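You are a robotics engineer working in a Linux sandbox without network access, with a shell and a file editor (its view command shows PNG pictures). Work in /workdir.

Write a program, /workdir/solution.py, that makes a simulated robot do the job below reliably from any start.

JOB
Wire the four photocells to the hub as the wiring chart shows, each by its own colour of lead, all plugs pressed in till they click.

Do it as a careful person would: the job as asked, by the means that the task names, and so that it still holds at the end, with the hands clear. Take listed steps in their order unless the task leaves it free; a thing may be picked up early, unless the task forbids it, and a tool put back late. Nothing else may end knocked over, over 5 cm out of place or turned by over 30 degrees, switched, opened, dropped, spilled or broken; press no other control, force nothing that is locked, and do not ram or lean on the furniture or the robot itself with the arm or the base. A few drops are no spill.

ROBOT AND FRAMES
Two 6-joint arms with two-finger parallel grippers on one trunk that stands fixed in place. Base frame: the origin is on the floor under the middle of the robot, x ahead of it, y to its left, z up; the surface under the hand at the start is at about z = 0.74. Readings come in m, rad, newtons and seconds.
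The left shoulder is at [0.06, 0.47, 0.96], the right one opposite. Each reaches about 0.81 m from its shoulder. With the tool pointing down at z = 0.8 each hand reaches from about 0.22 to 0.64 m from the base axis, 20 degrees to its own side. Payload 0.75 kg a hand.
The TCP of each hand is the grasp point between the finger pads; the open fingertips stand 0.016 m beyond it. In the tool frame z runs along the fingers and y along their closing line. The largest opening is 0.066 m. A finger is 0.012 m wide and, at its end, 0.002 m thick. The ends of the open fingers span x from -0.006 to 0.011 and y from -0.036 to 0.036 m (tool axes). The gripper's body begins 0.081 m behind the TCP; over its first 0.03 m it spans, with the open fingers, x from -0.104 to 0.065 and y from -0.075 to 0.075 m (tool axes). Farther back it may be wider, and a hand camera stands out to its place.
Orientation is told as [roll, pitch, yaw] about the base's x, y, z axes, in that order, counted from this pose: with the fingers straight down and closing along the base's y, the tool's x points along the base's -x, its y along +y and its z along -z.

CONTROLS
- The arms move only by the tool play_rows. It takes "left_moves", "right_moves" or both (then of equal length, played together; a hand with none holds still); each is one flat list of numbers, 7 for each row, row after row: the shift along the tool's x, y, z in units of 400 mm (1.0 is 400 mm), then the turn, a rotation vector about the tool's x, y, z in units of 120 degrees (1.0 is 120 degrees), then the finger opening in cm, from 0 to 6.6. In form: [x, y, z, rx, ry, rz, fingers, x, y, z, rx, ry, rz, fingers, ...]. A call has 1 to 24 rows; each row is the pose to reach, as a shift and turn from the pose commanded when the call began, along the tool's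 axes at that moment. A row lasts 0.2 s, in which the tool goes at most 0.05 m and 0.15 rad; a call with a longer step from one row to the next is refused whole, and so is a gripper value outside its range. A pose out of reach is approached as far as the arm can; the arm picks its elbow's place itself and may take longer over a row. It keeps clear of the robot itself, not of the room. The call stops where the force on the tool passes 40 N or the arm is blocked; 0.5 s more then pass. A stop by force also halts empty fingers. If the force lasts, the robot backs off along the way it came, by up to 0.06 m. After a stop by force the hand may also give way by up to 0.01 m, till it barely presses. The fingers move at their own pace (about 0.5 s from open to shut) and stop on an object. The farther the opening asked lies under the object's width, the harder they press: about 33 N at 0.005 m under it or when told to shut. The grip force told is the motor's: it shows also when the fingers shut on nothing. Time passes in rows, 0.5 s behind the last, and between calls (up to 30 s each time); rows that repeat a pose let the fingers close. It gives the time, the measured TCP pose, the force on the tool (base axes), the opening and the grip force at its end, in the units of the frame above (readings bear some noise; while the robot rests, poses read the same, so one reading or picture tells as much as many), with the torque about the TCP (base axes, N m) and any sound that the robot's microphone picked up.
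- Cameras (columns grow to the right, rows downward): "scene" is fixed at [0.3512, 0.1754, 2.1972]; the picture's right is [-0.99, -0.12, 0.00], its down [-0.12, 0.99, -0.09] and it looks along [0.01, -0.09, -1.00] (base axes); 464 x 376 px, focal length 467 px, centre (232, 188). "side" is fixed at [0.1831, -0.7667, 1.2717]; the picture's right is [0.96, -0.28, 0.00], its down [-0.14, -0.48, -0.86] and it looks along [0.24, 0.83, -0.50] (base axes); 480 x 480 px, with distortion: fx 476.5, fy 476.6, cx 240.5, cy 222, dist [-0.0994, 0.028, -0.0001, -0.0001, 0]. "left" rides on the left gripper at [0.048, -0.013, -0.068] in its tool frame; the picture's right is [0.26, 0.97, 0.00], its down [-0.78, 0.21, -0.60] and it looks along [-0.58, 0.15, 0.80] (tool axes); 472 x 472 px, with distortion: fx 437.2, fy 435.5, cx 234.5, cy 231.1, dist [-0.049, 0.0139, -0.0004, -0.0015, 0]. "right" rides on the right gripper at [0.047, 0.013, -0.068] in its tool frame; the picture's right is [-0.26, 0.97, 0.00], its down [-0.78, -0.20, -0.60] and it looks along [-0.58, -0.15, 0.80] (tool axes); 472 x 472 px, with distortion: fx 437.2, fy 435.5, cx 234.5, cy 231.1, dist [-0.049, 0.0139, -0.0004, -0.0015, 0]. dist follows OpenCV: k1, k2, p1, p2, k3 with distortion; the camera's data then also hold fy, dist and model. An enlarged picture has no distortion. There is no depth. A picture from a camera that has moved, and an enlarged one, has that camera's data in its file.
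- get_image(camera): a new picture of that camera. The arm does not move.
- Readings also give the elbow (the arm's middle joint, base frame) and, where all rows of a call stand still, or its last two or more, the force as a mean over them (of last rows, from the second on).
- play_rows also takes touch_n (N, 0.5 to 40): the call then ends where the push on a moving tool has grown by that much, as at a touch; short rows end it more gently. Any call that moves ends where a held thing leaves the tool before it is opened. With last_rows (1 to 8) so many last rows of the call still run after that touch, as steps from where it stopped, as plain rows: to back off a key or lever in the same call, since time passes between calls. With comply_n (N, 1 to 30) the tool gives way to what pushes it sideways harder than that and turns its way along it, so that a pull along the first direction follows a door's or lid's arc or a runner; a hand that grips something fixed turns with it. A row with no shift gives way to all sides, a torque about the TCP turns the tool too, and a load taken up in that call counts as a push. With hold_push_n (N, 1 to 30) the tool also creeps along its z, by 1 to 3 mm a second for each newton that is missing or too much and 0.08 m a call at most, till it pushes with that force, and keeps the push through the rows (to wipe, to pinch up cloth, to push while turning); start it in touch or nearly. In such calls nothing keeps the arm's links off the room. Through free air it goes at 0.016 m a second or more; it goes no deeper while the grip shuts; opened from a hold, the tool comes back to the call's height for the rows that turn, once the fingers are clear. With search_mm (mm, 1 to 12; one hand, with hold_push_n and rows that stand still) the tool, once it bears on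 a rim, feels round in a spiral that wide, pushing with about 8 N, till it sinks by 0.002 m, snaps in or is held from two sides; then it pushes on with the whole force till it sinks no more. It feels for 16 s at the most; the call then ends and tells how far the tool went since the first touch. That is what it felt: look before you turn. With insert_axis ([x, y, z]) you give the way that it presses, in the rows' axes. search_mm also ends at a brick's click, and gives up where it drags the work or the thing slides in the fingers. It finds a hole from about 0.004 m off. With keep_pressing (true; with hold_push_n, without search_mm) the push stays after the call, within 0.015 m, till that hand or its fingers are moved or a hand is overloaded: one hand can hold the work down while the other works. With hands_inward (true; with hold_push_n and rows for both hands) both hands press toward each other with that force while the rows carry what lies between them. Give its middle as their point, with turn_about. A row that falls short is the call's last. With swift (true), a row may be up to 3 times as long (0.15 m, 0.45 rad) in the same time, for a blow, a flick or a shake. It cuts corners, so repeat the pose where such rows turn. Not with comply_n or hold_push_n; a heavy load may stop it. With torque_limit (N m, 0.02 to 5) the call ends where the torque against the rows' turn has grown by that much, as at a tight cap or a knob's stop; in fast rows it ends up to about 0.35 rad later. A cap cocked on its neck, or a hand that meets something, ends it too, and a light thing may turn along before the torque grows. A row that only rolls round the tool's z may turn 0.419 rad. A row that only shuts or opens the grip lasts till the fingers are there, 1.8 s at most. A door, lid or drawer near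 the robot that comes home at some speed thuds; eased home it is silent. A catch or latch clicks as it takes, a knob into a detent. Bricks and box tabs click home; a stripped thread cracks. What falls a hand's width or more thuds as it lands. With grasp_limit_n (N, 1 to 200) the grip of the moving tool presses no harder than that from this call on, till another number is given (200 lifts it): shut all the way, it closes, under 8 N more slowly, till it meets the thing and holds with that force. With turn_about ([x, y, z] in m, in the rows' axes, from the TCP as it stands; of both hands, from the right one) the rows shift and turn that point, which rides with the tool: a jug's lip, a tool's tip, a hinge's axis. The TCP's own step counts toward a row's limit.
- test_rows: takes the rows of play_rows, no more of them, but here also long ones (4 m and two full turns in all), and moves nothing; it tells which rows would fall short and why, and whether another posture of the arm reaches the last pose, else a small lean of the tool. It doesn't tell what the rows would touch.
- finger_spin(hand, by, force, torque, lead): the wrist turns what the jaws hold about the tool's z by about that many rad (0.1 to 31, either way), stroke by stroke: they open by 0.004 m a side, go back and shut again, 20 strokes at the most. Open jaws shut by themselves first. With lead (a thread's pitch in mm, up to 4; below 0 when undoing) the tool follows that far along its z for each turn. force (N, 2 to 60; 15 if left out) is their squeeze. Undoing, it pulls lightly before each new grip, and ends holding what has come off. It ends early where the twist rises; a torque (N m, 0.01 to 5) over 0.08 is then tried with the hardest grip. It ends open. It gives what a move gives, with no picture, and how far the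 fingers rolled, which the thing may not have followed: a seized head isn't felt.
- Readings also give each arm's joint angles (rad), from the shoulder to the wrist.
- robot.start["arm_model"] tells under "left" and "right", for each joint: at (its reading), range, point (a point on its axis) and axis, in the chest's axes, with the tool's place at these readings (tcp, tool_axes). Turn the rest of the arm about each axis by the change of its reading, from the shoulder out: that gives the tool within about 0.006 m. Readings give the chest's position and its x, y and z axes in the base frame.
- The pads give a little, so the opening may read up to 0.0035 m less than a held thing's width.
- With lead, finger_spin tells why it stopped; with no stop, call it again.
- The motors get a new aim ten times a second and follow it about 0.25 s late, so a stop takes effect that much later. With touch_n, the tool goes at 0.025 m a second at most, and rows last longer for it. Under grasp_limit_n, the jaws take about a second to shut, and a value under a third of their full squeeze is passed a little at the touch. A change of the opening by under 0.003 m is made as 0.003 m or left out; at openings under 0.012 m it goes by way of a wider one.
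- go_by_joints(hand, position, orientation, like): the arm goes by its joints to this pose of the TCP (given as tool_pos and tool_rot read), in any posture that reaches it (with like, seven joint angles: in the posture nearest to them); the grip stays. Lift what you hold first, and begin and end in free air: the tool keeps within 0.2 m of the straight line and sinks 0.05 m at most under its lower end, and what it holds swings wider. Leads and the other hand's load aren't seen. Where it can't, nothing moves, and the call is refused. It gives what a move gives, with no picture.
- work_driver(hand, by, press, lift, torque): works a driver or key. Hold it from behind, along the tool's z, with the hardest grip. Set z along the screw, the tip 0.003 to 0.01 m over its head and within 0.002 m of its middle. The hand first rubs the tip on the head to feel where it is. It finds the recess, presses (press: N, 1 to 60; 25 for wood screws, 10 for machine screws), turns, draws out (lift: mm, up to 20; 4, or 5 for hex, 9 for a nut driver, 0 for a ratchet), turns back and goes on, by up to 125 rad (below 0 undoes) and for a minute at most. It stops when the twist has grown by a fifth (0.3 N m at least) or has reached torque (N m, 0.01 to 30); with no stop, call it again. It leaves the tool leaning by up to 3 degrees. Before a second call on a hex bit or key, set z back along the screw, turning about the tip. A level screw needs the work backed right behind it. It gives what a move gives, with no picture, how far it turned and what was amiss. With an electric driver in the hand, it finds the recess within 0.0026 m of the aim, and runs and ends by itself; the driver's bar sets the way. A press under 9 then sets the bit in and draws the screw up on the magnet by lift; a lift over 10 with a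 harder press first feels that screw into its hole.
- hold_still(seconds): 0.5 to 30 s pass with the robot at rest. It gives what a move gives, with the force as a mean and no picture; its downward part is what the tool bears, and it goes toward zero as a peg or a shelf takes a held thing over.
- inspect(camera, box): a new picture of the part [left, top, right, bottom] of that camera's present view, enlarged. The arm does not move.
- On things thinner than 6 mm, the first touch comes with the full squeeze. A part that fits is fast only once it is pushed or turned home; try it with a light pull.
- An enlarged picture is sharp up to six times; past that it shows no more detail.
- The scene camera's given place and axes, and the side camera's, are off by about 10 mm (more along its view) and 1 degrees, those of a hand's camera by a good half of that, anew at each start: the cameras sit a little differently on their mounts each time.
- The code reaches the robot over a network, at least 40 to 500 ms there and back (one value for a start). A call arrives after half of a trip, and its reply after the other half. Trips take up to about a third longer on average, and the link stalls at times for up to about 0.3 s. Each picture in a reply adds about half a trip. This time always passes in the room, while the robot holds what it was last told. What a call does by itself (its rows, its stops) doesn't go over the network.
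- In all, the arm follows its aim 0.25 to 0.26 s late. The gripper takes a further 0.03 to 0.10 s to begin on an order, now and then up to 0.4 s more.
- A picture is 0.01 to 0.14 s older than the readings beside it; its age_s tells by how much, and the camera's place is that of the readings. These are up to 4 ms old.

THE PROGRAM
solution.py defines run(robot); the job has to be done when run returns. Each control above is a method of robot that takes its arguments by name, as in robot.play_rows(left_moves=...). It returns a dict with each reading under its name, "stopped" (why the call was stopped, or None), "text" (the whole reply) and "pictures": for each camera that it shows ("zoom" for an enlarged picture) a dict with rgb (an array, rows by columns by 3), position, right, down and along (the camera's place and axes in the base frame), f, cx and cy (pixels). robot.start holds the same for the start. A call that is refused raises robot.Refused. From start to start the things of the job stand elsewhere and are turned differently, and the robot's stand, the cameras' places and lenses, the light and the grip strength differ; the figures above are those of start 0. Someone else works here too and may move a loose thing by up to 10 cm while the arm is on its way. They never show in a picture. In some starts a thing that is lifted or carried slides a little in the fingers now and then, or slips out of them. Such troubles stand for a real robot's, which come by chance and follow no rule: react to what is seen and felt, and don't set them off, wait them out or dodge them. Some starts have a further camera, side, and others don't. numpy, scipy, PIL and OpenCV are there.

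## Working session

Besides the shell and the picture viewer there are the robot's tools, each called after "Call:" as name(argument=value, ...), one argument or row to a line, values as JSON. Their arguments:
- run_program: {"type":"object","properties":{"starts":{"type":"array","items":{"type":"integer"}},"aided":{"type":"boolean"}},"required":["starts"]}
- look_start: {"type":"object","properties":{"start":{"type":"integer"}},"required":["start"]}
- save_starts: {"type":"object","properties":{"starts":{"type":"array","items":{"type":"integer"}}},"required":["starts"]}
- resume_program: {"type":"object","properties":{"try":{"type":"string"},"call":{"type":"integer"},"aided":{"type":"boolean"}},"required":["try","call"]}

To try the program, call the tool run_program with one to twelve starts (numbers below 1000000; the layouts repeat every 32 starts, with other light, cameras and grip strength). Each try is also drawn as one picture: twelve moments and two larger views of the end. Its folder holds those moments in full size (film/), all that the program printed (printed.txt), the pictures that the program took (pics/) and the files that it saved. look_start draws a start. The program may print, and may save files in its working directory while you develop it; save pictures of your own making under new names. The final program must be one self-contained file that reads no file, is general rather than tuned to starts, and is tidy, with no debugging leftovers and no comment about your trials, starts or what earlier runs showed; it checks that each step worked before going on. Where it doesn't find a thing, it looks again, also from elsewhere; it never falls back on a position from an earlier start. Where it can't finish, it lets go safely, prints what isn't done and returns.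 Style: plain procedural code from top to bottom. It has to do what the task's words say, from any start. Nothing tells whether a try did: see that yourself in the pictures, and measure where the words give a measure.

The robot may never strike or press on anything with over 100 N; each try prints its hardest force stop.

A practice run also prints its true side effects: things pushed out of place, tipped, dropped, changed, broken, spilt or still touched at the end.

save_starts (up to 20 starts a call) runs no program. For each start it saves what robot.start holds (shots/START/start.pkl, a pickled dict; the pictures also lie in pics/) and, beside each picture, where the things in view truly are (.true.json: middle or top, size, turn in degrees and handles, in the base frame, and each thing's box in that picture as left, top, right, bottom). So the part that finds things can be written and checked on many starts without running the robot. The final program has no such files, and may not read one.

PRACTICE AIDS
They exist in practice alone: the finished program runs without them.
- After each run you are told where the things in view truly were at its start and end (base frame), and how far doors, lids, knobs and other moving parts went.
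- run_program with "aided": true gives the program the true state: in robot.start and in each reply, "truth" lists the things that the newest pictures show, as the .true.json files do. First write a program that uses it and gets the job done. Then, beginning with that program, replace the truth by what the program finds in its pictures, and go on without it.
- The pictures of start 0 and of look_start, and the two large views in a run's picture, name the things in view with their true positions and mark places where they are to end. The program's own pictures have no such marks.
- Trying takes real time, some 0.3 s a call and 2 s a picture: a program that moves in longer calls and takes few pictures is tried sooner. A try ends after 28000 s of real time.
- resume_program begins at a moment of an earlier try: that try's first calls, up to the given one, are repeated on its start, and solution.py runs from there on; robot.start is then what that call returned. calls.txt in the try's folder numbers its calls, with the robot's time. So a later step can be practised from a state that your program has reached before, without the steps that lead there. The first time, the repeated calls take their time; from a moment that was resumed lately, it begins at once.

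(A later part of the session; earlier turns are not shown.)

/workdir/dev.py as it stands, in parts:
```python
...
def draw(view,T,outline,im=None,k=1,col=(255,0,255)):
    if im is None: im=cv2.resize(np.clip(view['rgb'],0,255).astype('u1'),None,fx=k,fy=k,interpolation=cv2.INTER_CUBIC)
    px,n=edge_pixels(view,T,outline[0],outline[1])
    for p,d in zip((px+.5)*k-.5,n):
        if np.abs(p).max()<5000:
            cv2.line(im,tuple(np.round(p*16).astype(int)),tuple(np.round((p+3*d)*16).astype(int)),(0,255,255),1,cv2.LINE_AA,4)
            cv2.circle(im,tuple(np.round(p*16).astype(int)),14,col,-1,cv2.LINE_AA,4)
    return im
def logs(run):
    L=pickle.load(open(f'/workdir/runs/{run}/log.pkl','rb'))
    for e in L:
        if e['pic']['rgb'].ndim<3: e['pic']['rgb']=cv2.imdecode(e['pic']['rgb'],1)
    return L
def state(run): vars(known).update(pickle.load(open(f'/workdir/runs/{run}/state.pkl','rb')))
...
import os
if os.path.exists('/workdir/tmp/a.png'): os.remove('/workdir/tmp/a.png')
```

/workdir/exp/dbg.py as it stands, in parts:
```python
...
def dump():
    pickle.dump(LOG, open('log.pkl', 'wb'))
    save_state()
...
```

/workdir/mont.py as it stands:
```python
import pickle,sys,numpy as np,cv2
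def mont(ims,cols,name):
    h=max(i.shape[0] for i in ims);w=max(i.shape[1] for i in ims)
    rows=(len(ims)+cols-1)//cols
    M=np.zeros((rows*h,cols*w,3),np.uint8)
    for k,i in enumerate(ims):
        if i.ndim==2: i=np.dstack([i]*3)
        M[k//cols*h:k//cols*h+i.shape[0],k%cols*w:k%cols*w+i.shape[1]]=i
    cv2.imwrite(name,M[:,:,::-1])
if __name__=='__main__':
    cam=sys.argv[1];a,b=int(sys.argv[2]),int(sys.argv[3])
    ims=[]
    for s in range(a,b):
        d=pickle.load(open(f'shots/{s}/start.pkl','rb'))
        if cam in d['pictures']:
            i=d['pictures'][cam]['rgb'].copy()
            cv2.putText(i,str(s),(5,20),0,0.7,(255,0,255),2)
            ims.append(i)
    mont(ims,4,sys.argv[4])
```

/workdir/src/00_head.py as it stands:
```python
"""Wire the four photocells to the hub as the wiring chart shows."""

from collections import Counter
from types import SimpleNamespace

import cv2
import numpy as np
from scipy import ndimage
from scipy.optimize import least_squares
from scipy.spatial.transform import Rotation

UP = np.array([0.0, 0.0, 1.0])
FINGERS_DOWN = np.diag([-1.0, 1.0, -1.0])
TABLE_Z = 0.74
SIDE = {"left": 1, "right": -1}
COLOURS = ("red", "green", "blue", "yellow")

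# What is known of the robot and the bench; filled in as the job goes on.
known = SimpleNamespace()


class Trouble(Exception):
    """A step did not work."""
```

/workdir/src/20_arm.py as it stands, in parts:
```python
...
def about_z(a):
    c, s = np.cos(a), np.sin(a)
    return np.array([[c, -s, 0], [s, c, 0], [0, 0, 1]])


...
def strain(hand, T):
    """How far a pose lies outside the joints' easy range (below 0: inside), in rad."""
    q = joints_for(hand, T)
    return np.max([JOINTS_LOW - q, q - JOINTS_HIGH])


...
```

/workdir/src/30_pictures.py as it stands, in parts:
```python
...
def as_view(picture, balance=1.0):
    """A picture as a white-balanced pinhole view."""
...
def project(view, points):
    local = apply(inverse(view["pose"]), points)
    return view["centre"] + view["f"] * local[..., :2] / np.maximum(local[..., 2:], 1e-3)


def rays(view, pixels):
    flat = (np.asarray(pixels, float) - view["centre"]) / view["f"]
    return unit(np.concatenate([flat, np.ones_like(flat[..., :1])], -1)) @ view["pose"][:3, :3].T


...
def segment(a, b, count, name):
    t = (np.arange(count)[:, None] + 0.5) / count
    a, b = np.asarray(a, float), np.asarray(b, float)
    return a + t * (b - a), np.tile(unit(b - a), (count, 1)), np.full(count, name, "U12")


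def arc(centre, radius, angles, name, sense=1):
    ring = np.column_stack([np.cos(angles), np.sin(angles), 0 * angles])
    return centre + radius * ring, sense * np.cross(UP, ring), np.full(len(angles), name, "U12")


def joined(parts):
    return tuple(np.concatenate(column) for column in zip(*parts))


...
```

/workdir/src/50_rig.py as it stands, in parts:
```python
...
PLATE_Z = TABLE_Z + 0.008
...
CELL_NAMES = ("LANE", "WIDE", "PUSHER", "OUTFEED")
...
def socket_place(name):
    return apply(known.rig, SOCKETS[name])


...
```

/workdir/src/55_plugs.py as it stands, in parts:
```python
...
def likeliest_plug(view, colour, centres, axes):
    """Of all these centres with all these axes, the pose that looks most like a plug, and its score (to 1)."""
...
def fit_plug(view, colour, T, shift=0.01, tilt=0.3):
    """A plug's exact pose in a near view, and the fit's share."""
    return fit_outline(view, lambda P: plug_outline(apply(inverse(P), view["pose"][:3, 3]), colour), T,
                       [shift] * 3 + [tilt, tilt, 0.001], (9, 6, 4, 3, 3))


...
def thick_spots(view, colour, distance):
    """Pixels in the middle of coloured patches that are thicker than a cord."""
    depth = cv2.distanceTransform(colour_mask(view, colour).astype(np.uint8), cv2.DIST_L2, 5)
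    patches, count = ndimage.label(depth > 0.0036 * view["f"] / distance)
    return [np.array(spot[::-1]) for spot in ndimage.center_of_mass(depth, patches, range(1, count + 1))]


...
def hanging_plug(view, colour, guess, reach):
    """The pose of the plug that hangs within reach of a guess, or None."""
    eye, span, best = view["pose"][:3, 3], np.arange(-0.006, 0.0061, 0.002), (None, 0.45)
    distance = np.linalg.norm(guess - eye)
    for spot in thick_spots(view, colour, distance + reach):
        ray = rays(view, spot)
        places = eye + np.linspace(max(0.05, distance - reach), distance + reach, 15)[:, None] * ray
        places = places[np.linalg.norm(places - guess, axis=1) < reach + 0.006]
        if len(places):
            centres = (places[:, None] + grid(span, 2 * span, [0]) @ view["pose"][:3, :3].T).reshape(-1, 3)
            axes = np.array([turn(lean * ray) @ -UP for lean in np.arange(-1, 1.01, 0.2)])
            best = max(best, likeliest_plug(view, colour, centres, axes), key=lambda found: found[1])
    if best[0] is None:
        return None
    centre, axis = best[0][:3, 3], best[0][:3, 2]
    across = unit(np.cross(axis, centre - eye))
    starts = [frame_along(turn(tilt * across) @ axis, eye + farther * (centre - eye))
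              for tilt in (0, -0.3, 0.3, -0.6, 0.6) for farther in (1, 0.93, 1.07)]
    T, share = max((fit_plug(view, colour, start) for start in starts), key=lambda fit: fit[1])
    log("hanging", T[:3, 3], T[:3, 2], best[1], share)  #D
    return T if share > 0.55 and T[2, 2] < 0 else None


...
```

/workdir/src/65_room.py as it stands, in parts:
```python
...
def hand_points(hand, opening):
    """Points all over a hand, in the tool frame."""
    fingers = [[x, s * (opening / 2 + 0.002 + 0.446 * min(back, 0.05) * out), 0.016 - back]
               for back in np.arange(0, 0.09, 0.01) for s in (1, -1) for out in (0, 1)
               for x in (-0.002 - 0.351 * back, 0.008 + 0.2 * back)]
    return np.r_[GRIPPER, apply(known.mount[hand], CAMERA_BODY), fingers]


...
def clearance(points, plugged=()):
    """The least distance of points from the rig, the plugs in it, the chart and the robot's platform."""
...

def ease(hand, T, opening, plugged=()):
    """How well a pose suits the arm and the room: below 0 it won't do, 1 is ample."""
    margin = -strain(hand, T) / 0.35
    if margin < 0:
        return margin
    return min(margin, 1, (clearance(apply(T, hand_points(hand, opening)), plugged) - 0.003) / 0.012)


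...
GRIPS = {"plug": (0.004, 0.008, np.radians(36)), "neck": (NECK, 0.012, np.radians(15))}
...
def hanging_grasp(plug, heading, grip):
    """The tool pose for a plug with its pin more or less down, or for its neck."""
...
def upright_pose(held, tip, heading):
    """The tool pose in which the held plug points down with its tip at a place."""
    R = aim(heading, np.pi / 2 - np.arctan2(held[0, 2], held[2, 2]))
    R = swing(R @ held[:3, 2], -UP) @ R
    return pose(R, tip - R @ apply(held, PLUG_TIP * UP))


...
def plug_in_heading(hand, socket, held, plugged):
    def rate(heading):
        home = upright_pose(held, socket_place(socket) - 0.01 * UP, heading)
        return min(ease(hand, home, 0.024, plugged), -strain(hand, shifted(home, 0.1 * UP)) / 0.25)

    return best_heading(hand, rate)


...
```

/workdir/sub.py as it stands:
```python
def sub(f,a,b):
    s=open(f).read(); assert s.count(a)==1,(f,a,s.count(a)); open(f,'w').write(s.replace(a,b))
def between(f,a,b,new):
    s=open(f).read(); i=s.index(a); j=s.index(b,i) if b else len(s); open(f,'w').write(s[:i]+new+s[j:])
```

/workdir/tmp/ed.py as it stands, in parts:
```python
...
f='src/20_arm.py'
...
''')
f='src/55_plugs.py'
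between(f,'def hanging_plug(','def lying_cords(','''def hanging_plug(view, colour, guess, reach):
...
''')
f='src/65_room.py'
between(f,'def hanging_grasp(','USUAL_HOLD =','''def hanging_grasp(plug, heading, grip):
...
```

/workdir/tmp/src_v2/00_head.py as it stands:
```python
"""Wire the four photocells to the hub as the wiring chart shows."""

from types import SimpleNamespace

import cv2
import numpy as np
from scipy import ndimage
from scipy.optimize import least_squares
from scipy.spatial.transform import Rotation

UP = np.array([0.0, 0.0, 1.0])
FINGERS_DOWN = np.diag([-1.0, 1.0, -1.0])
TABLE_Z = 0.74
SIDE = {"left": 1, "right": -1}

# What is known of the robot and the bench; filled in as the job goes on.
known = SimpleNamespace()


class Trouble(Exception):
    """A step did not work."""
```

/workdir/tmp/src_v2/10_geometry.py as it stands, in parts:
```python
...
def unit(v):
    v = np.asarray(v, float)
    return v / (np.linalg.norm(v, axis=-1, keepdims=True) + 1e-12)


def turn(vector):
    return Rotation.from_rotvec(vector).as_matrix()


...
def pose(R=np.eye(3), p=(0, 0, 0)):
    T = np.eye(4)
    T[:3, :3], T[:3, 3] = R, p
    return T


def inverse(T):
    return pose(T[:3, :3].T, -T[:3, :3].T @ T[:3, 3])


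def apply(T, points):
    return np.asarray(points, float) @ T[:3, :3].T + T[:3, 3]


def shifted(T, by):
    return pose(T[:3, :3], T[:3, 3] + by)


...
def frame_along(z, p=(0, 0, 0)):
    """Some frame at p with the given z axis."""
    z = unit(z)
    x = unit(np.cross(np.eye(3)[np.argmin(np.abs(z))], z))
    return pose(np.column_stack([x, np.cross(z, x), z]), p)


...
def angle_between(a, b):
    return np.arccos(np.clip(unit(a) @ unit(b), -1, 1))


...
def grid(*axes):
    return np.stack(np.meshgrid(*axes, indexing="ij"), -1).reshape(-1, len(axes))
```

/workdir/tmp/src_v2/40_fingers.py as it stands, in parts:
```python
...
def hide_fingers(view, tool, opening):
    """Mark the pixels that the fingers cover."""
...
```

```bash
cd /workdir && cat > tmp/hev.py <<'E'
exec(open('dev.py').read())
import sys
def log(*a): pass
D=pickle.load(open('tmp/hset.pkl','rb'))
def view_of(e):
    v=as_view(dict(e['pic'],rgb=cv2.imdecode(e['pic']['rgb'],1)),e['bal']); v['pose']=e['pose']; hide_fingers(v,e['tool'],e['width']); return v
old_outline=plug_outline
def rich(eye,colour):
    parts,facing=[old_outline(eye,colour)],np.arctan2(eye[1],eye[0])
    for r0,z0,r1,z1,count in ((0.0066,0.0065,0.0066,0.0135,4),(0.0028,0.018,0.0028,0.022,4)):
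        for s in (1,-1):
            out=about_z(facing+s*np.arccos(min(1,r0/np.hypot(*eye[:2]))))[:,0]
            parts.append(segment(*[r0*out+z0*UP,r1*out+z1*UP][::s],count,'any'))
    beyond=eye[2]>0.0247
    parts.append(arc(0.0247*UP,0.0012,facing+np.pi*beyond+np.radians([-30,-10,10,30]),'any',1 if beyond else -1))
    return joined(parts)
def candidates(view,colour,guess,reach):
    eye, span, best = view["pose"][:3, 3], np.arange(-0.006, 0.0061, 0.002), (None, 0.45)
    distance = np.linalg.norm(guess - eye)
    for spot in thick_spots(view, colour, distance + reach):
        ray = rays(view, spot)
        places = eye + np.linspace(max(0.05, distance - reach), distance + reach, 15)[:, None] * ray
        places = places[np.linalg.norm(places - guess, axis=1) < reach + 0.006]
        if len(places):
            centres = (places[:, None] + grid(span, 2 * span, [0]) @ view["pose"][:3, :3].T).reshape(-1, 3)
            axes = np.array([turn(lean * ray) @ -UP for lean in np.arange(-1, 1.01, 0.2)])
            best = max(best, likeliest_plug(view, colour, centres, axes), key=lambda found: found[1])
    if best[0] is None: return []
    centre, axis = best[0][:3, 3], best[0][:3, 2]
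    across = unit(np.cross(axis, centre - eye))
    return [frame_along(turn(tilt * across) @ axis, eye + farther * (centre - eye)) for tilt in (0, -0.3, 0.3, -0.6, 0.6) for farther in (1, 0.93, 1.07)]
R=[]
for k,e in enumerate(D):
    if k%2!=int(sys.argv[1]): continue
    v=view_of(e); S=candidates(v,e['colour'],e['ref'][1]+[0.005,-0.01,0.004],0.06); r={}
    for name,o in (('old',old_outline),('rich',rich)):
        plug_outline=o; r[name]=[fit_plug(v,e['colour'],s) for s in S]
    R.append((k,r))
pickle.dump(R,open(f'tmp/hev{sys.argv[1]}.pkl','wb'))
E
(OMP_NUM_THREADS=1 python tmp/hev.py 0 & OMP_NUM_THREADS=1 python tmp/hev.py 1; wait) 2>&1 | tail; cat > tmp/hev2.py <<'E'
exec(open('dev.py').read())
D=pickle.load(open('tmp/hset.pkl','rb')); R=dict(pickle.load(open('tmp/hev0.pkl','rb'))+pickle.load(open('tmp/hev1.pkl','rb')))
for name in ('old','rich'):
  for w in (0,0.1,0.2,0.4):
    best={k:max(r[name],key=lambda f:f[1]-w*angle_between(f[0][:3,2],-UP)) for k,r in R.items() if r[name]}
    ref={(D[k]['run'],D[k]['ref'][0]):b[0] for k,b in best.items() if D[k]['last']}
    A=[];P=[]
    for k,(T,s) in best.items():
        e=D[k]; key=(e['run'],e['ref'][0])
        if e['ok'] and not e['last'] and key in ref:
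            A.append(np.degrees(angle_between(T[:3,2],ref[key][:3,2]))); 
            if e['width']<0.05: P.append(1e3*np.linalg.norm(T[:3,3]-ref[key][:3,3]))
    print(name,w,np.percentile(A,[50,75,90,95,99,100]).round(1),np.percentile(P,[50,90,99,100]).round(1),'share',np.percentile([s for T,s in best.values()],[0,1,2,5,50]).round(2))
    if w in(0,0.2): print('   ',[(D[k]['t'],round(np.degrees(angle_between(T[:3,2],-UP))),round(s,2)) for k,(T,s) in sorted(best.items()) if D[k]['run']=='025_start8' and 525<D[k]['t']<585])
E
python tmp/hev2.py
```

```text
old 0 [ 1.6  4.1  8.4 13.  46.  54.6] [ 0.8  3.5 42.3 53.4] share [0.33 0.52 0.6  0.78 0.97]
    [(527, 11, np.float64(1.0)), (528, 5, np.float64(0.97)), (530, 8, np.float64(1.0)), (531, 15, np.float64(0.86)), (533, 10, np.float64(0.88)), (534, 12, np.float64(0.91)), (538, 5, np.float64(0.87)), (539, 52, np.float64(0.76)), (543, 60, np.float64(0.36)), (544, 10, np.float64(0.33)), (546, 11, np.float64(0.36)), (570, 10, np.float64(0.93)), (572, 1, np.float64(0.93)), (573, 10, np.float64(0.86)), (576, 9, np.float64(0.85)), (577, 4, np.float64(0.85)), (579, 8, np.float64(0.87)), (582, 1, np.float64(0.9)), (583, 45, np.float64(0.64))]
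old 0.1 [ 1.6  3.8  7.9 16.7 45.2 53.8] [ 0.8  3.5 43.6 53.4] share [0.33 0.52 0.6  0.78 0.97]
old 0.2 [ 1.6  3.8  8.2 17.3 45.2 53.8] [ 0.8  3.6 43.6 59.4] share [0.29 0.51 0.6  0.78 0.97]
    [(527, 10, np.float64(1.0)), (528, 5, np.float64(0.97)), (530, 8, np.float64(1.0)), (531, 15, np.float64(0.86)), (533, 10, np.float64(0.88)), (534, 12, np.float64(0.91)), (538, 5, np.float64(0.87)), (539, 52, np.float64(0.76)), (543, 7, np.float64(0.36)), (544, 10, np.float64(0.33)), (546, 11, np.float64(0.36)), (570, 1, np.float64(0.93)), (572, 1, np.float64(0.93)), (573, 4, np.float64(0.86)), (576, 9, np.float64(0.85)), (577, 4, np.float64(0.85)), (579, 8, np.float64(0.87)), (582, 1, np.float64(0.9)), (583, 45, np.float64(0.64))]
old 0.4 [ 1.6  3.8  7.5 11.9 26.6 36.9] [ 0.8  3.8 55.1 59.4] share [0.29 0.44 0.59 0.78 0.97]
rich 0 [ 1.3  3.7 14.5 36.9 49.2 51.8] [ 0.8  4.5 32.  55.5] share [0.4  0.5  0.58 0.68 0.94]
    [(527, 10, np.float64(0.97)), (528, 5, np.float64(0.91)), (530, 7, np.float64(0.91)), (531, 31, np.float64(0.84)), (533, 30, np.float64(0.82)), (534, 2, np.float64(0.88)), (538, 48, np.float64(0.7)), (539, 54, np.float64(0.63)), (543, 62, np.float64(0.5)), (544, 24, np.float64(0.4)), (546, 27, np.float64(0.43)), (570, 1, np.float64(0.94)), (572, 1, np.float64(0.9)), (573, 1, np.float64(0.86)), (576, 9, np.float64(0.87)), (577, 8, np.float64(0.86)), (579, 3, np.float64(0.83)), (582, 1, np.float64(0.91)), (583, 41, np.float64(0.58))]
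rich 0.1 [ 1.3  3.6 14.7 35.5 48.3 52.2] [ 0.8  4.5 44.6 55. ] share [0.37 0.48 0.58 0.68 0.94]
rich 0.2 [ 1.3  3.6 14.5 35.5 42.6 50.7] [ 0.8  4.6 47.1 55. ] share [0.37 0.47 0.57 0.68 0.94]
    [(527, 10, np.float64(0.97)), (528, 5, np.float64(0.91)), (530, 7, np.float64(0.91)), (531, 31, np.float64(0.84)), (533, 30, np.float64(0.82)), (534, 2, np.float64(0.88)), (538, 39, np.float64(0.7)), (539, 34, np.float64(0.63)), (543, 16, np.float64(0.45)), (544, 7, np.float64(0.37)), (546, 7, np.float64(0.43)), (570, 0, np.float64(0.94)), (572, 0, np.float64(0.9)), (573, 1, np.float64(0.86)), (576, 9, np.float64(0.87)), (577, 2, np.float64(0.86)), (579, 2, np.float64(0.83)), (582, 1, np.float64(0.91)), (583, 41, np.float64(0.58))]
rich 0.4 [ 1.4  3.5  9.4 26.2 65.5 66.5] [ 0.8  6.  52.1 57.4] share [0.37 0.43 0.47 0.67 0.94]
```

```bash
cd /workdir && cat > tmp/hev3.py <<'E'
exec(open('dev.py').read())
D=pickle.load(open('tmp/hset.pkl','rb')); R=dict(pickle.load(open('tmp/hev0.pkl','rb'))+pickle.load(open('tmp/hev1.pkl','rb')))
def view_of(e):
    v=as_view(dict(e['pic'],rgb=cv2.imdecode(e['pic']['rgb'],1)),e['bal']); v['pose']=e['pose']; hide_fingers(v,e['tool'],e['width']); return v
ims=[]
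for k,r in sorted(R.items()):
    if not r['old']: continue
    T,s=max(r['old'],key=lambda f:f[1]); e=D[k]
    if s<0.72 or angle_between(T[:3,2],e['ref'][2])>0.35:
        v=view_of(e); im=draw(v,T,plug_outline(apply(inverse(T),v['pose'][:3,3]),e['colour']),k=2)
        c=(np.clip(project(v,e['ref'][1]),75,396)*2).astype(int); im=cv2.resize(im[c[1]-150:c[1]+150,c[0]-110:c[0]+110],None,fx=1,fy=1).copy()
        cv2.putText(im,f"{k} {e['run'][9:]} t{e['t']} {s:.2f} {np.degrees(angle_between(T[:3,2],-UP)):.0f}/{np.degrees(angle_between(e['ref'][2],-UP)):.0f}",(2,294),0,.42,(255,0,255),1); ims.append(im) if im.shape[:2]==(300,220) else 0
print(len(ims)); mont(ims[:21],7,'tmp/a.png')
E
python tmp/hev3.py
```

```text
20
```

View /workdir/tmp/a.png

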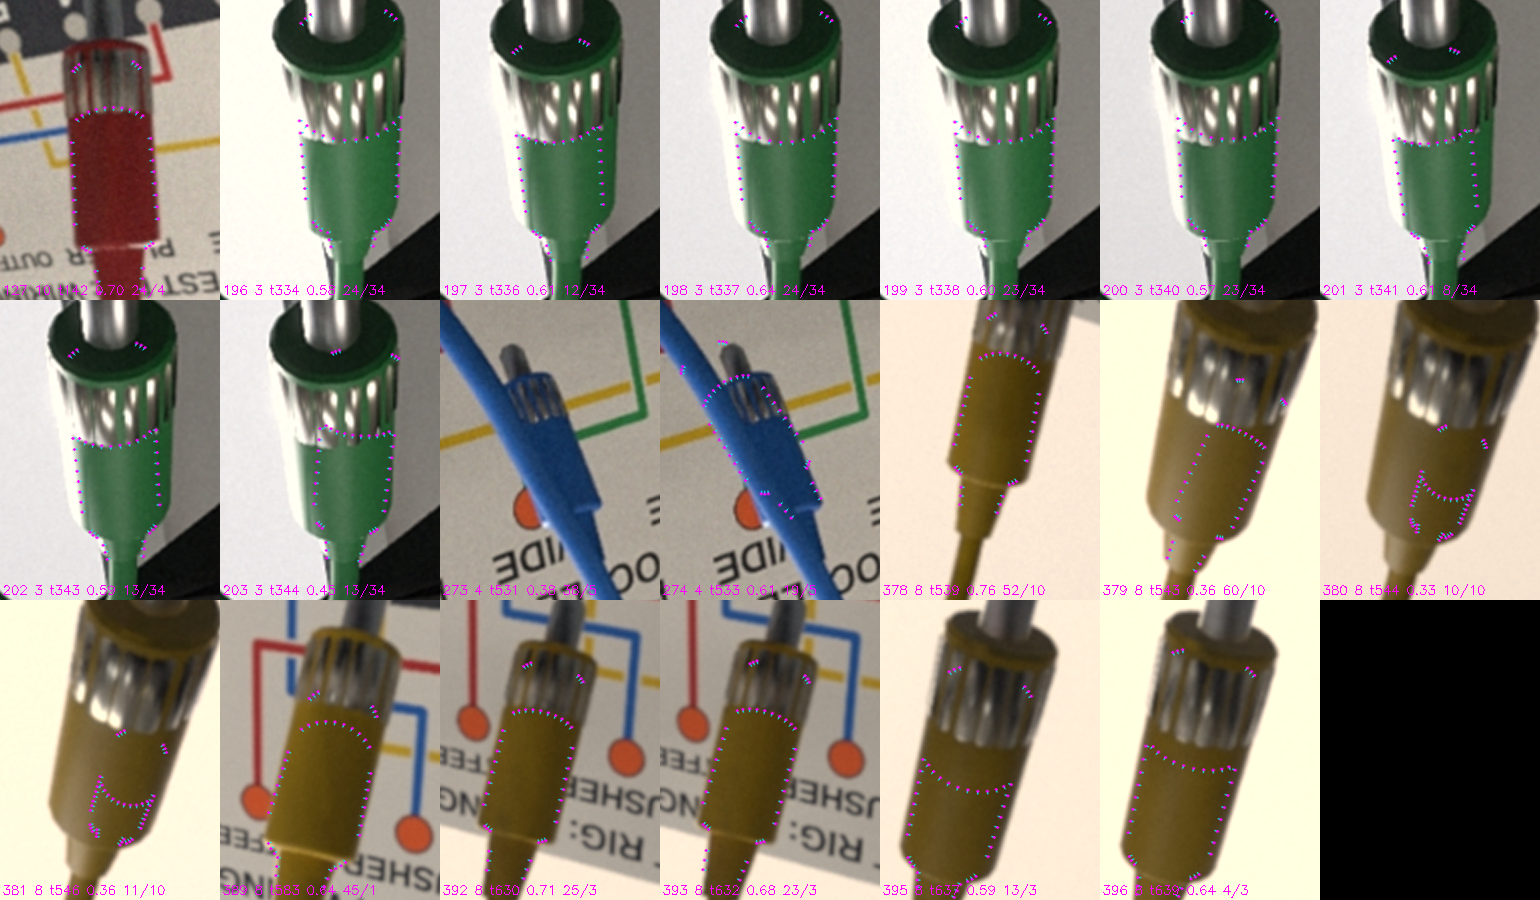

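```bash
cd /workdir && python - <<'E'
s=open('tmp/hev.py').read()
s=s.replace("""    return [frame_along(turn(tilt * across) @ axis, eye + farther * (centre - eye)) for tilt in (0, -0.3, 0.3, -0.6, 0.6) for farther in (1, 0.93, 1.07)]""",
"""    return [frame_along(turn(tilt * across) @ axis, eye + farther * (centre + slide*axis - eye)) for slide in (0,0.004,-0.004) for tilt in (0, -0.3, 0.3, -0.6, 0.6) for farther in (1, 0.9, 1.1)]""")
s=s.replace("for name,o in (('old',old_outline),('rich',rich)):","for name,o in (('old',old_outline),):")
open('tmp/hev.py','w').write(s)
s=open('tmp/hev2.py').read()
s=s.replace("for name in ('old','rich'):","for name,sel in (('old',range(15)),('old',range(30)),('old',range(45)),('old',[i for i in range(45) if i%3<2])):").replace("max(r[name],key","max([r[name][i] for i in sel],key").replace("(0,0.1,0.2,0.4)","(0,0.2)").replace("round(s,2))","float(round(s,2)))").replace("if w in(0,0.2)","if w==0.2")
open('tmp/hev2.py','w').write(s)
E
time (OMP_NUM_THREADS=1 python tmp/hev.py 0 & OMP_NUM_THREADS=1 python tmp/hev.py 1; wait) 2>&1 | tail; python tmp/hev2.py
```

```text
old 0 [ 1.6  4.1  8.4 15.2 46.7 56. ] [ 0.8  4.  51.1 72.6] share [0.36 0.52 0.59 0.79 0.97]
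old 0.2 [ 1.6  3.9  8.  17.9 46.4 55.1] [ 0.8  4.  51.5 60.7] share [0.35 0.52 0.59 0.79 0.97]
    [(527, 10, 1.0), (528, 5, 0.96), (530, 3, 0.93), (531, 14, 0.86), (533, 16, 0.84), (534, 12, 0.91), (538, 4, 0.86), (539, 52, 0.76), (543, 1, 0.36), (544, 7, 0.38), (546, 10, 0.35), (570, 2, 0.93), (572, 1, 0.93), (573, 2, 0.86), (576, 5, 0.82), (577, 4, 0.85), (579, 9, 0.86), (582, 1, 0.9), (583, 46, 0.59)]
old 0 [ 1.7  4.1  7.4 10.4 18.4 85.4] [ 1.   3.2 23.7 58. ] share [0.38 0.56 0.67 0.82 0.98]
old 0.2 [ 1.7  3.7  7.2 10.3 21.7 33.9] [ 1.   3.7 46.2 60.7] share [0.38 0.55 0.61 0.82 0.98]
    [(527, 10, 1.0), (528, 5, 0.96), (530, 3, 0.95), (531, 9, 0.98), (533, 8, 0.86), (534, 9, 0.91), (538, 3, 0.86), (539, 3, 0.79), (543, 23, 0.49), (544, 7, 0.38), (546, 3, 0.39), (570, 2, 0.93), (572, 1, 0.93), (573, 2, 0.86), (576, 5, 0.82), (577, 5, 0.86), (579, 3, 0.84), (582, 1, 0.9), (583, 1, 0.95)]
old 0 [ 1.7  4.   7.3 10.3 16.8 85.4] [ 1.   3.3 18.7 58. ] share [0.38 0.57 0.67 0.82 0.98]
old 0.2 [ 1.6  3.7  7.2  9.9 21.  33.9] [ 1.   3.7 46.2 60.7] share [0.38 0.57 0.61 0.82 0.98]
    [(527, 10, 1.0), (528, 5, 0.96), (530, 3, 0.95), (531, 9, 0.98), (533, 8, 0.86), (534, 9, 0.91), (538, 3, 0.86), (539, 3, 0.79), (543, 23, 0.49), (544, 7, 0.38), (546, 3, 0.39), (570, 2, 0.93), (572, 1, 0.93), (573, 2, 0.86), (576, 5, 0.82), (577, 5, 0.86), (579, 3, 0.84), (582, 1, 0.9), (583, 1, 0.95)]
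old 0 [ 1.6  3.8  6.9  9.7 16.8 85.4] [ 1.   3.2 24.  57.7] share [0.34 0.57 0.67 0.82 0.98]
old 0.2 [ 1.6  3.7  7.1  9.6 17.9 29. ] [ 1.   3.4 36.6 57.7] share [0.32 0.57 0.67 0.82 0.97]
    [(527, 10, 1.0), (528, 8, 0.97), (530, 3, 0.95), (531, 9, 0.98), (533, 8, 0.86), (534, 9, 0.91), (538, 3, 0.86), (539, 3, 0.79), (543, 23, 0.49), (544, 18, 0.32), (546, 4, 0.33), (570, 2, 0.93), (572, 1, 0.93), (573, 2, 0.86), (576, 5, 0.82), (577, 5, 0.86), (579, 3, 0.84), (582, 1, 0.9), (583, 1, 0.95)]
real	1m3.776s
user	2m5.260s
sys	0m0.493s
```

```bash
cd /workdir && cat > tmp/ed1.py <<'E'
from sub import sub, between
sub('src/00_head.py', "from scipy.optimize import least_squares\n", "from scipy.optimize import least_squares\nfrom scipy.spatial import KDTree\n")
sub('src/55_plugs.py', '''    """The pose of the plug that hangs within reach of a guess, or None."""
    eye, span, best = view["pose"][:3, 3], np.arange(-0.006, 0.0061, 0.002), (None, 0.45)
    distance = np.linalg.norm(guess - eye)''', '''    """The pose of the plug that hangs within reach of a guessed pose, or None."""
    eye, span, best = view["pose"][:3, 3], np.arange(-0.006, 0.0061, 0.002), (None, 0.45)
    distance = np.linalg.norm(guess[:3, 3] - eye)''')
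sub('src/55_plugs.py', "np.linalg.norm(places - guess, axis=1)", "np.linalg.norm(places - guess[:3, 3], axis=1)")
sub('src/55_plugs.py', '''eye + farther * (centre - eye))
              for tilt in (0, -0.3, 0.3, -0.6, 0.6) for farther in (1, 0.93, 1.07)]
    T, share = max((fit_plug(view, colour, start) for start in starts), key=lambda fit: fit[1])''',
'''eye + farther * (centre + ahead * axis - eye))
              for tilt in (0, -0.3, 0.3, -0.6, 0.6) for farther in (1, 0.91, 1.09) for ahead in (0, 0.004)]
    T, share = max((fit_plug(view, colour, start) for start in [guess, *starts]),
                   key=lambda fit: fit[1] - 0.1 * angle_between(fit[0][:3, 2], guess[:3, 2]))''')
sub('src/65_room.py', '''def ease(hand, T, opening''', '''def hands_gap(poses):
    """The least distance between the two hands at these poses."""
    left, right = [apply(poses[hand], hand_points(hand, known.opening[hand])) for hand in SIDE]
    return KDTree(left).query(right)[0].min()


def ease(hand, T, opening''')
E
PYTHONPATH=. python tmp/ed1.py; cat > tmp/q.py <<'E'
exec(open('dev.py').read())
state('025_start1'); L=logs('025_start1'); known.opening={'left':0.003,'right':0.046}
for i in (93,94,106,107,120,121): print(i,round(1e3*hands_gap(L[i]['tool']),1),end='; ')
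print()
for d in sorted(glob.glob('runs/025_start*')):
    state(d[5:]); L=logs(d[5:]); known.opening={'left':0.02,'right':0.02}
    print(d,[round(1e3*hands_gap(e['tool'])) for e in L if e['tag']=='to close' and hands_gap(e['tool'])<0.08])
state('025_start4'); known.chart=None
def held_for(lean):
    G=dict(GRIPS); GRIPS['plug']=(0.004,0.008,np.radians(lean)); H=inverse(hanging_grasp(frame_along(-UP),0,'plug'))@frame_along(-UP); GRIPS.update(G); return H
for x,y in ((0.3,-0.02),(0.3,0.13),(0.45,-0.07)):
  known.rig=pose(p=[x,y,PLATE_Z]); print('rig',x,y)
  for hand in SIDE:
    for lean in (32,38):
        held=held_for(lean); row=[]
        for hd in range(-100,101,10):
            home=upright_pose(held,socket_place('port 5')-0.01*UP,np.radians(hd)); pl=['port 6','port 3','port 1',*CELL_NAMES]
            st=-max(strain(hand,home)/0.35,strain(hand,shifted(home,0.1*UP))/0.25); cl=(clearance(apply(home,hand_points(hand,0.024)),pl)-0.003)/0.012
            sight=clearance(apply(home,np.linspace(known.mount[hand][:3,3],held[:3,3],12)[:-3]),pl)
            row.append('  .' if st<0 else ('  s' if sight<0.003 else f'{min(st,cl,.99)*100:3.0f}' if cl>-0.1 else '  c'))
        print(f'{hand:5}',lean,' '.join(row))
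print('        ',' '.join(f'{h:3d}' for h in range(-100,101,10)))
E
python tmp/q.py
```

```text
93 3.5; 94 2.7; 106 4.8; 107 3.3; 120 22.8; 121 3.0; 
runs/025_start0 [13, 11, 7, 5]
runs/025_start1 [17, 3, 3, 3, 7, 7]
runs/025_start10 [3, 9, 5, 19]
runs/025_start3 [12, 17, 10, 4]
runs/025_start4 [13, 4, 3, 7]
runs/025_start6 [8, 13]
runs/025_start8 [7, 9, 11, 3]
runs/025_start9 [8, 10, 9, 6]
rig 0.3 -0.02
left  32   s  12   .   .   .   c   c   c   c   c   c   .   .   .   .   .   .   .   .   .   .
left  38   s  38   .   .   .   6  48  -8   c   c   c   c   .   .   .   .   .   .   .   .   .
right 32   .   .   .   .   c   c   c   c   6   c   c   c   c   c   .   .   .   .   c   s   s
right 38   .   .   .   .   c  25  64  64  32   c   c   c   c  -5   c   .   .   .   c   s   s
rig 0.3 0.13
left  32   s  12   c   .   .   .   .   c   c   c   c   c  -7   c   c   c   c   .   .   .   .
left  38   s  42   c   .   .   .  36  -8   c   c   c   c   1  -5   c   c   c   .   .   .   .
right 32   .   .   .   .   .   .   .   .   .   c   c   c   c   c   c   c   .   .   .   s   s
right 38   .   .   .   .   .   .   .   .   .   c   c   c   c  -5   c   c   .   .   .   s   s
rig 0.45 -0.07
left  32   .  10   c   .   .   .  10  27   .   .   .   .   .   .   .   .   .   .   .   .   .
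left  38   .   6   c   7   .   .  26  24   .   .   .   .   .   .   .   .   .   .   .   .   .
right 32   .   .   .   .   c  17  63  63  63  63  37   1  -7   .   .   .   c   c   c   s   s
right 38   .   .   .   .   c  25  68  68  68  59  22   4   1   .   .   .   c   c   c   s   s
         -100 -90 -80 -70 -60 -50 -40 -30 -20 -10   0  10  20  30  40  50  60  70  80  90 100
```

```bash
cd /workdir && cat > tmp/ed2.py <<'E'
from sub import sub, between
sub('src/65_room.py', '''        return min(ease(hand, home, 0.024, plugged), -strain(hand, shifted(home, 0.1 * UP)) / 0.25)

''', '''        return min(ease(hand, home, 0.024, plugged), -strain(hand, shifted(home, 0.1 * UP)) / 0.25,
                   clearance(apply(home, line_of_sight), plugged) / 0.012)

    line_of_sight = np.linspace(known.mount[hand][:3, 3], apply(held, -0.01 * UP), 12)[:-3]
''')
E
PYTHONPATH=. python tmp/ed2.py; grep -h " held " runs/025*/trace.txt | python -c "
import sys,re,numpy as np
v=np.array([[float(x) for x in re.findall(r'-?\d+\.\d*',l)][:10] for l in sys.stdin]); print(np.percentile(np.degrees(np.arctan2(v[:,5],v[:,3])),[0,5,25,50,75,95,100]).round(1))"
cat > tmp/ord.py <<'E'
exec(open('dev.py').read())
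import itertools,sys,functools
state('025_start4'); known.chart=None
def held_for(lean):
    G=dict(GRIPS); GRIPS['plug']=(0.004,0.008,np.radians(lean)); H=inverse(hanging_grasp(frame_along(-UP),0,'plug'))@frame_along(-UP); GRIPS.update(G); return H
W=dict(r=('OUTFEED','port 3'),g=('WIDE','port 1'),b=('PUSHER','port 6'),y=('LANE','port 5'))
rigs=sorted({(round(T[0,3]*20)/20,round((T[1,3]-0.03)*20)/20+0.03) for T in (lambda r:r.values() if isinstance(r,dict) else r)(pickle.load(open('tmp/rigs.pkl','rb'))) for T in [T[0] if isinstance(T,tuple) else T]})
H=held_for(float(sys.argv[1])); tab={}
for x,y in rigs:
    known.rig=pose(p=[x,y,PLATE_Z])
    @functools.cache
    def fit(c,before):
        pl=[s for b in before for s in W[b]]
        return max(min(plug_in_heading(h,W[c][0],H,pl)[1],plug_in_heading(h,W[c][1],H,pl+[W[c][0]])[1]) for h in SIDE)
    for o in itertools.permutations('rgby'): tab.setdefault(''.join(o),[]).append(min(fit(c,frozenset(o[:k])) for k,c in enumerate(o)))
print('lean',sys.argv[1],'\n     ',' '.join(f'{x*100:.0f}/{y*100:<3.0f}' for x,y in rigs))
seen=set()
for o,v in sorted(tab.items(),key=lambda t:-np.mean(t[1])):
    if tuple(np.round(v,2)) not in seen: print(o,' '.join(f'{100*a:6.0f}' for a in v),[p for p in tab if np.allclose(tab[p],v,atol=.005)][1:])
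    seen.add(tuple(np.round(v,2)))
E
(OMP_NUM_THREADS=1 python tmp/ord.py 35 > tmp/o1 & OMP_NUM_THREADS=1 python tmp/ord.py 39 > tmp/o2; wait); cat tmp/o1 tmp/o2
```

```text
[26.1 32.3 35.2 36.5 37.2 40.3 63.2]Traceback (most recent call last):
  File "/workdir/tmp/ord.py", line 7, in <module>
    rigs=sorted({(round(T[0,3]*20)/20,round((T[1,3]-0.03)*20)/20+0.03) for T in (lambda r:r.values() if isinstance(r,dict) else r)(pickle.load(open('tmp/rigs.pkl','rb'))) for T in [T[0] if isinstance(T,tuple) else T]})
                        ~^^^^^
IndexError: too many indices for array: array is 1-dimensional, but 2 were indexed
Traceback (most recent call last):
  File "/workdir/tmp/ord.py", line 7, in <module>
    rigs=sorted({(round(T[0,3]*20)/20,round((T[1,3]-0.03)*20)/20+0.03) for T in (lambda r:r.values() if isinstance(r,dict) else r)(pickle.load(open('tmp/rigs.pkl','rb'))) for T in [T[0] if isinstance(T,tuple) else T]})
                        ~^^^^^
IndexError: too many indices for array: array is 1-dimensional, but 2 were indexed
```

```bash
cd /workdir && python -c "
import pickle,numpy as np;r=pickle.load(open('tmp/rigs.pkl','rb'));print(type(r)); v=list(r.values()) if isinstance(r,dict) else r; print(v[0])
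from collections import Counter
print(sorted(Counter((float(round(T[0]*20)/20),float(round(round((T[1]-0.03)*20)/20+0.03,2))) for T in v).items()))"
sed -i 's/^rigs=.*/rigs=sorted({(round(T[0]*20)\/20,round((T[1]-0.03)*20)\/20+0.03) for T in (lambda r:r.values() if isinstance(r,dict) else r)(pickle.load(open("tmp\/rigs.pkl","rb")))})/' tmp/ord.py
(OMP_NUM_THREADS=1 python tmp/ord.py 35 > tmp/o1 & OMP_NUM_THREADS=1 python tmp/ord.py 39 > tmp/o2; wait); cat tmp/o1 tmp/o2
```

```text
<class 'list'>
[0.39865183 0.08041729 0.748     ]
[((0.3, -0.02), 1), ((0.3, 0.08), 1), ((0.35, -0.07), 3), ((0.35, -0.02), 6), ((0.35, 0.03), 4), ((0.35, 0.13), 3), ((0.4, -0.07), 2), ((0.4, -0.02), 1), ((0.4, 0.03), 3), ((0.4, 0.08), 4), ((0.4, 0.13), 1), ((0.45, -0.07), 1), ((0.45, 0.08), 2)]
lean 35 
      30/-2  30/8   35/-7  35/-2  35/3   35/13  40/-7  40/-2  40/3   40/8   40/13  45/-7  45/8  
yrgb     64     69     65     65     64     63     65     64     65     53     65     46     49 ['yrbg']
byrg     36     69     65     65     64     63     65     64     65     65     65     46     54 []
ybrg     36     69     65     65     64     63     65     64     65     65     65     46     49 []
rygb     65     23     65     65     64     63     65     64     65     53     65     46     49 ['rybg']
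rbyg     27     23     65     65     64     63     65     64     65     65     65     46     54 ['bryg']
bygr     23     23     65     65     65     65     65     64     65     65     65     46     54 []
ygbr     23     23     65     65     65     65     65     64     65     65     65     46     49 ['ybgr']
ygrb     23     23     65     65     65     65     65     64     65     53     65     46     49 []
grby     27     23     65     65     65     65     54     64     65     65     65     35     54 []
rgby     27     23     65     65     64     65     54     64     65     65     65     35     54 ['rbgy', 'brgy']
gryb     40     23     65     65     65     65     54     64     65     53     65     35     49 []
gbry     23     23     65     65     65     65     54     64     65     65     65     35     54 ['gbyr', 'bgry', 'bgyr']
rgyb     40     23     65     65     64     65     54     64     65     53     65     35     49 []
gybr     23     23     65     65     65     65     54     64     65     65     65     35     49 []
gyrb     23     23     65     65     65     65     54     64     65     53     65     35     49 []
lean 39 
      30/-2  30/8   35/-7  35/-2  35/3   35/13  40/-7  40/-2  40/3   40/8   40/13  45/-7  45/8  
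byrg     60     74     69     69     68     69     67     68     68     69     69     49     56 []
ybrg     60     74     69     69     68     69     69     68     68     69     67     49     40 []
rbyg     69     47     69     69     69     69     67     68     68     69     69     49     56 []
bygr     47     69     69     69     68     69     67     68     68     69     69     49     56 []
bryg     67     47     69     69     69     69     67     68     68     69     69     49     56 []
rybg     70     69     69     69     69     67     69     68     68     57     67     49     40 ['rybg']
yrbg     60     73     69     69     68     67     69     68     68     57     67     49     40 ['yrbg']
ybgr     47     69     69     69     68     69     69     68     68     69     67     49     40 ['ybgr']
gbyr     47     69     69     69     68     69     57     68     68     69     69     41     56 ['bgyr']
rgby     61     47     69     69     69     69     57     68     68     69     69     41     56 ['rbgy', 'grby', 'brgy']
ygrb     47     69     69     69     68     67     69     68     68     57     67     49     40 []
rgyb     61     69     69     69     69     67     57     68     68     57     67     41     40 ['gryb']
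gybr     47     69     69     69     68     69     57     68     68     69     67     41     40 []
gbry     47     47     69     69     69     69     57     68     68     69     69     41     56 ['bgry']
gyrb     47     69     69     69     68     67     57     68     68     57     67     41     40 []
```

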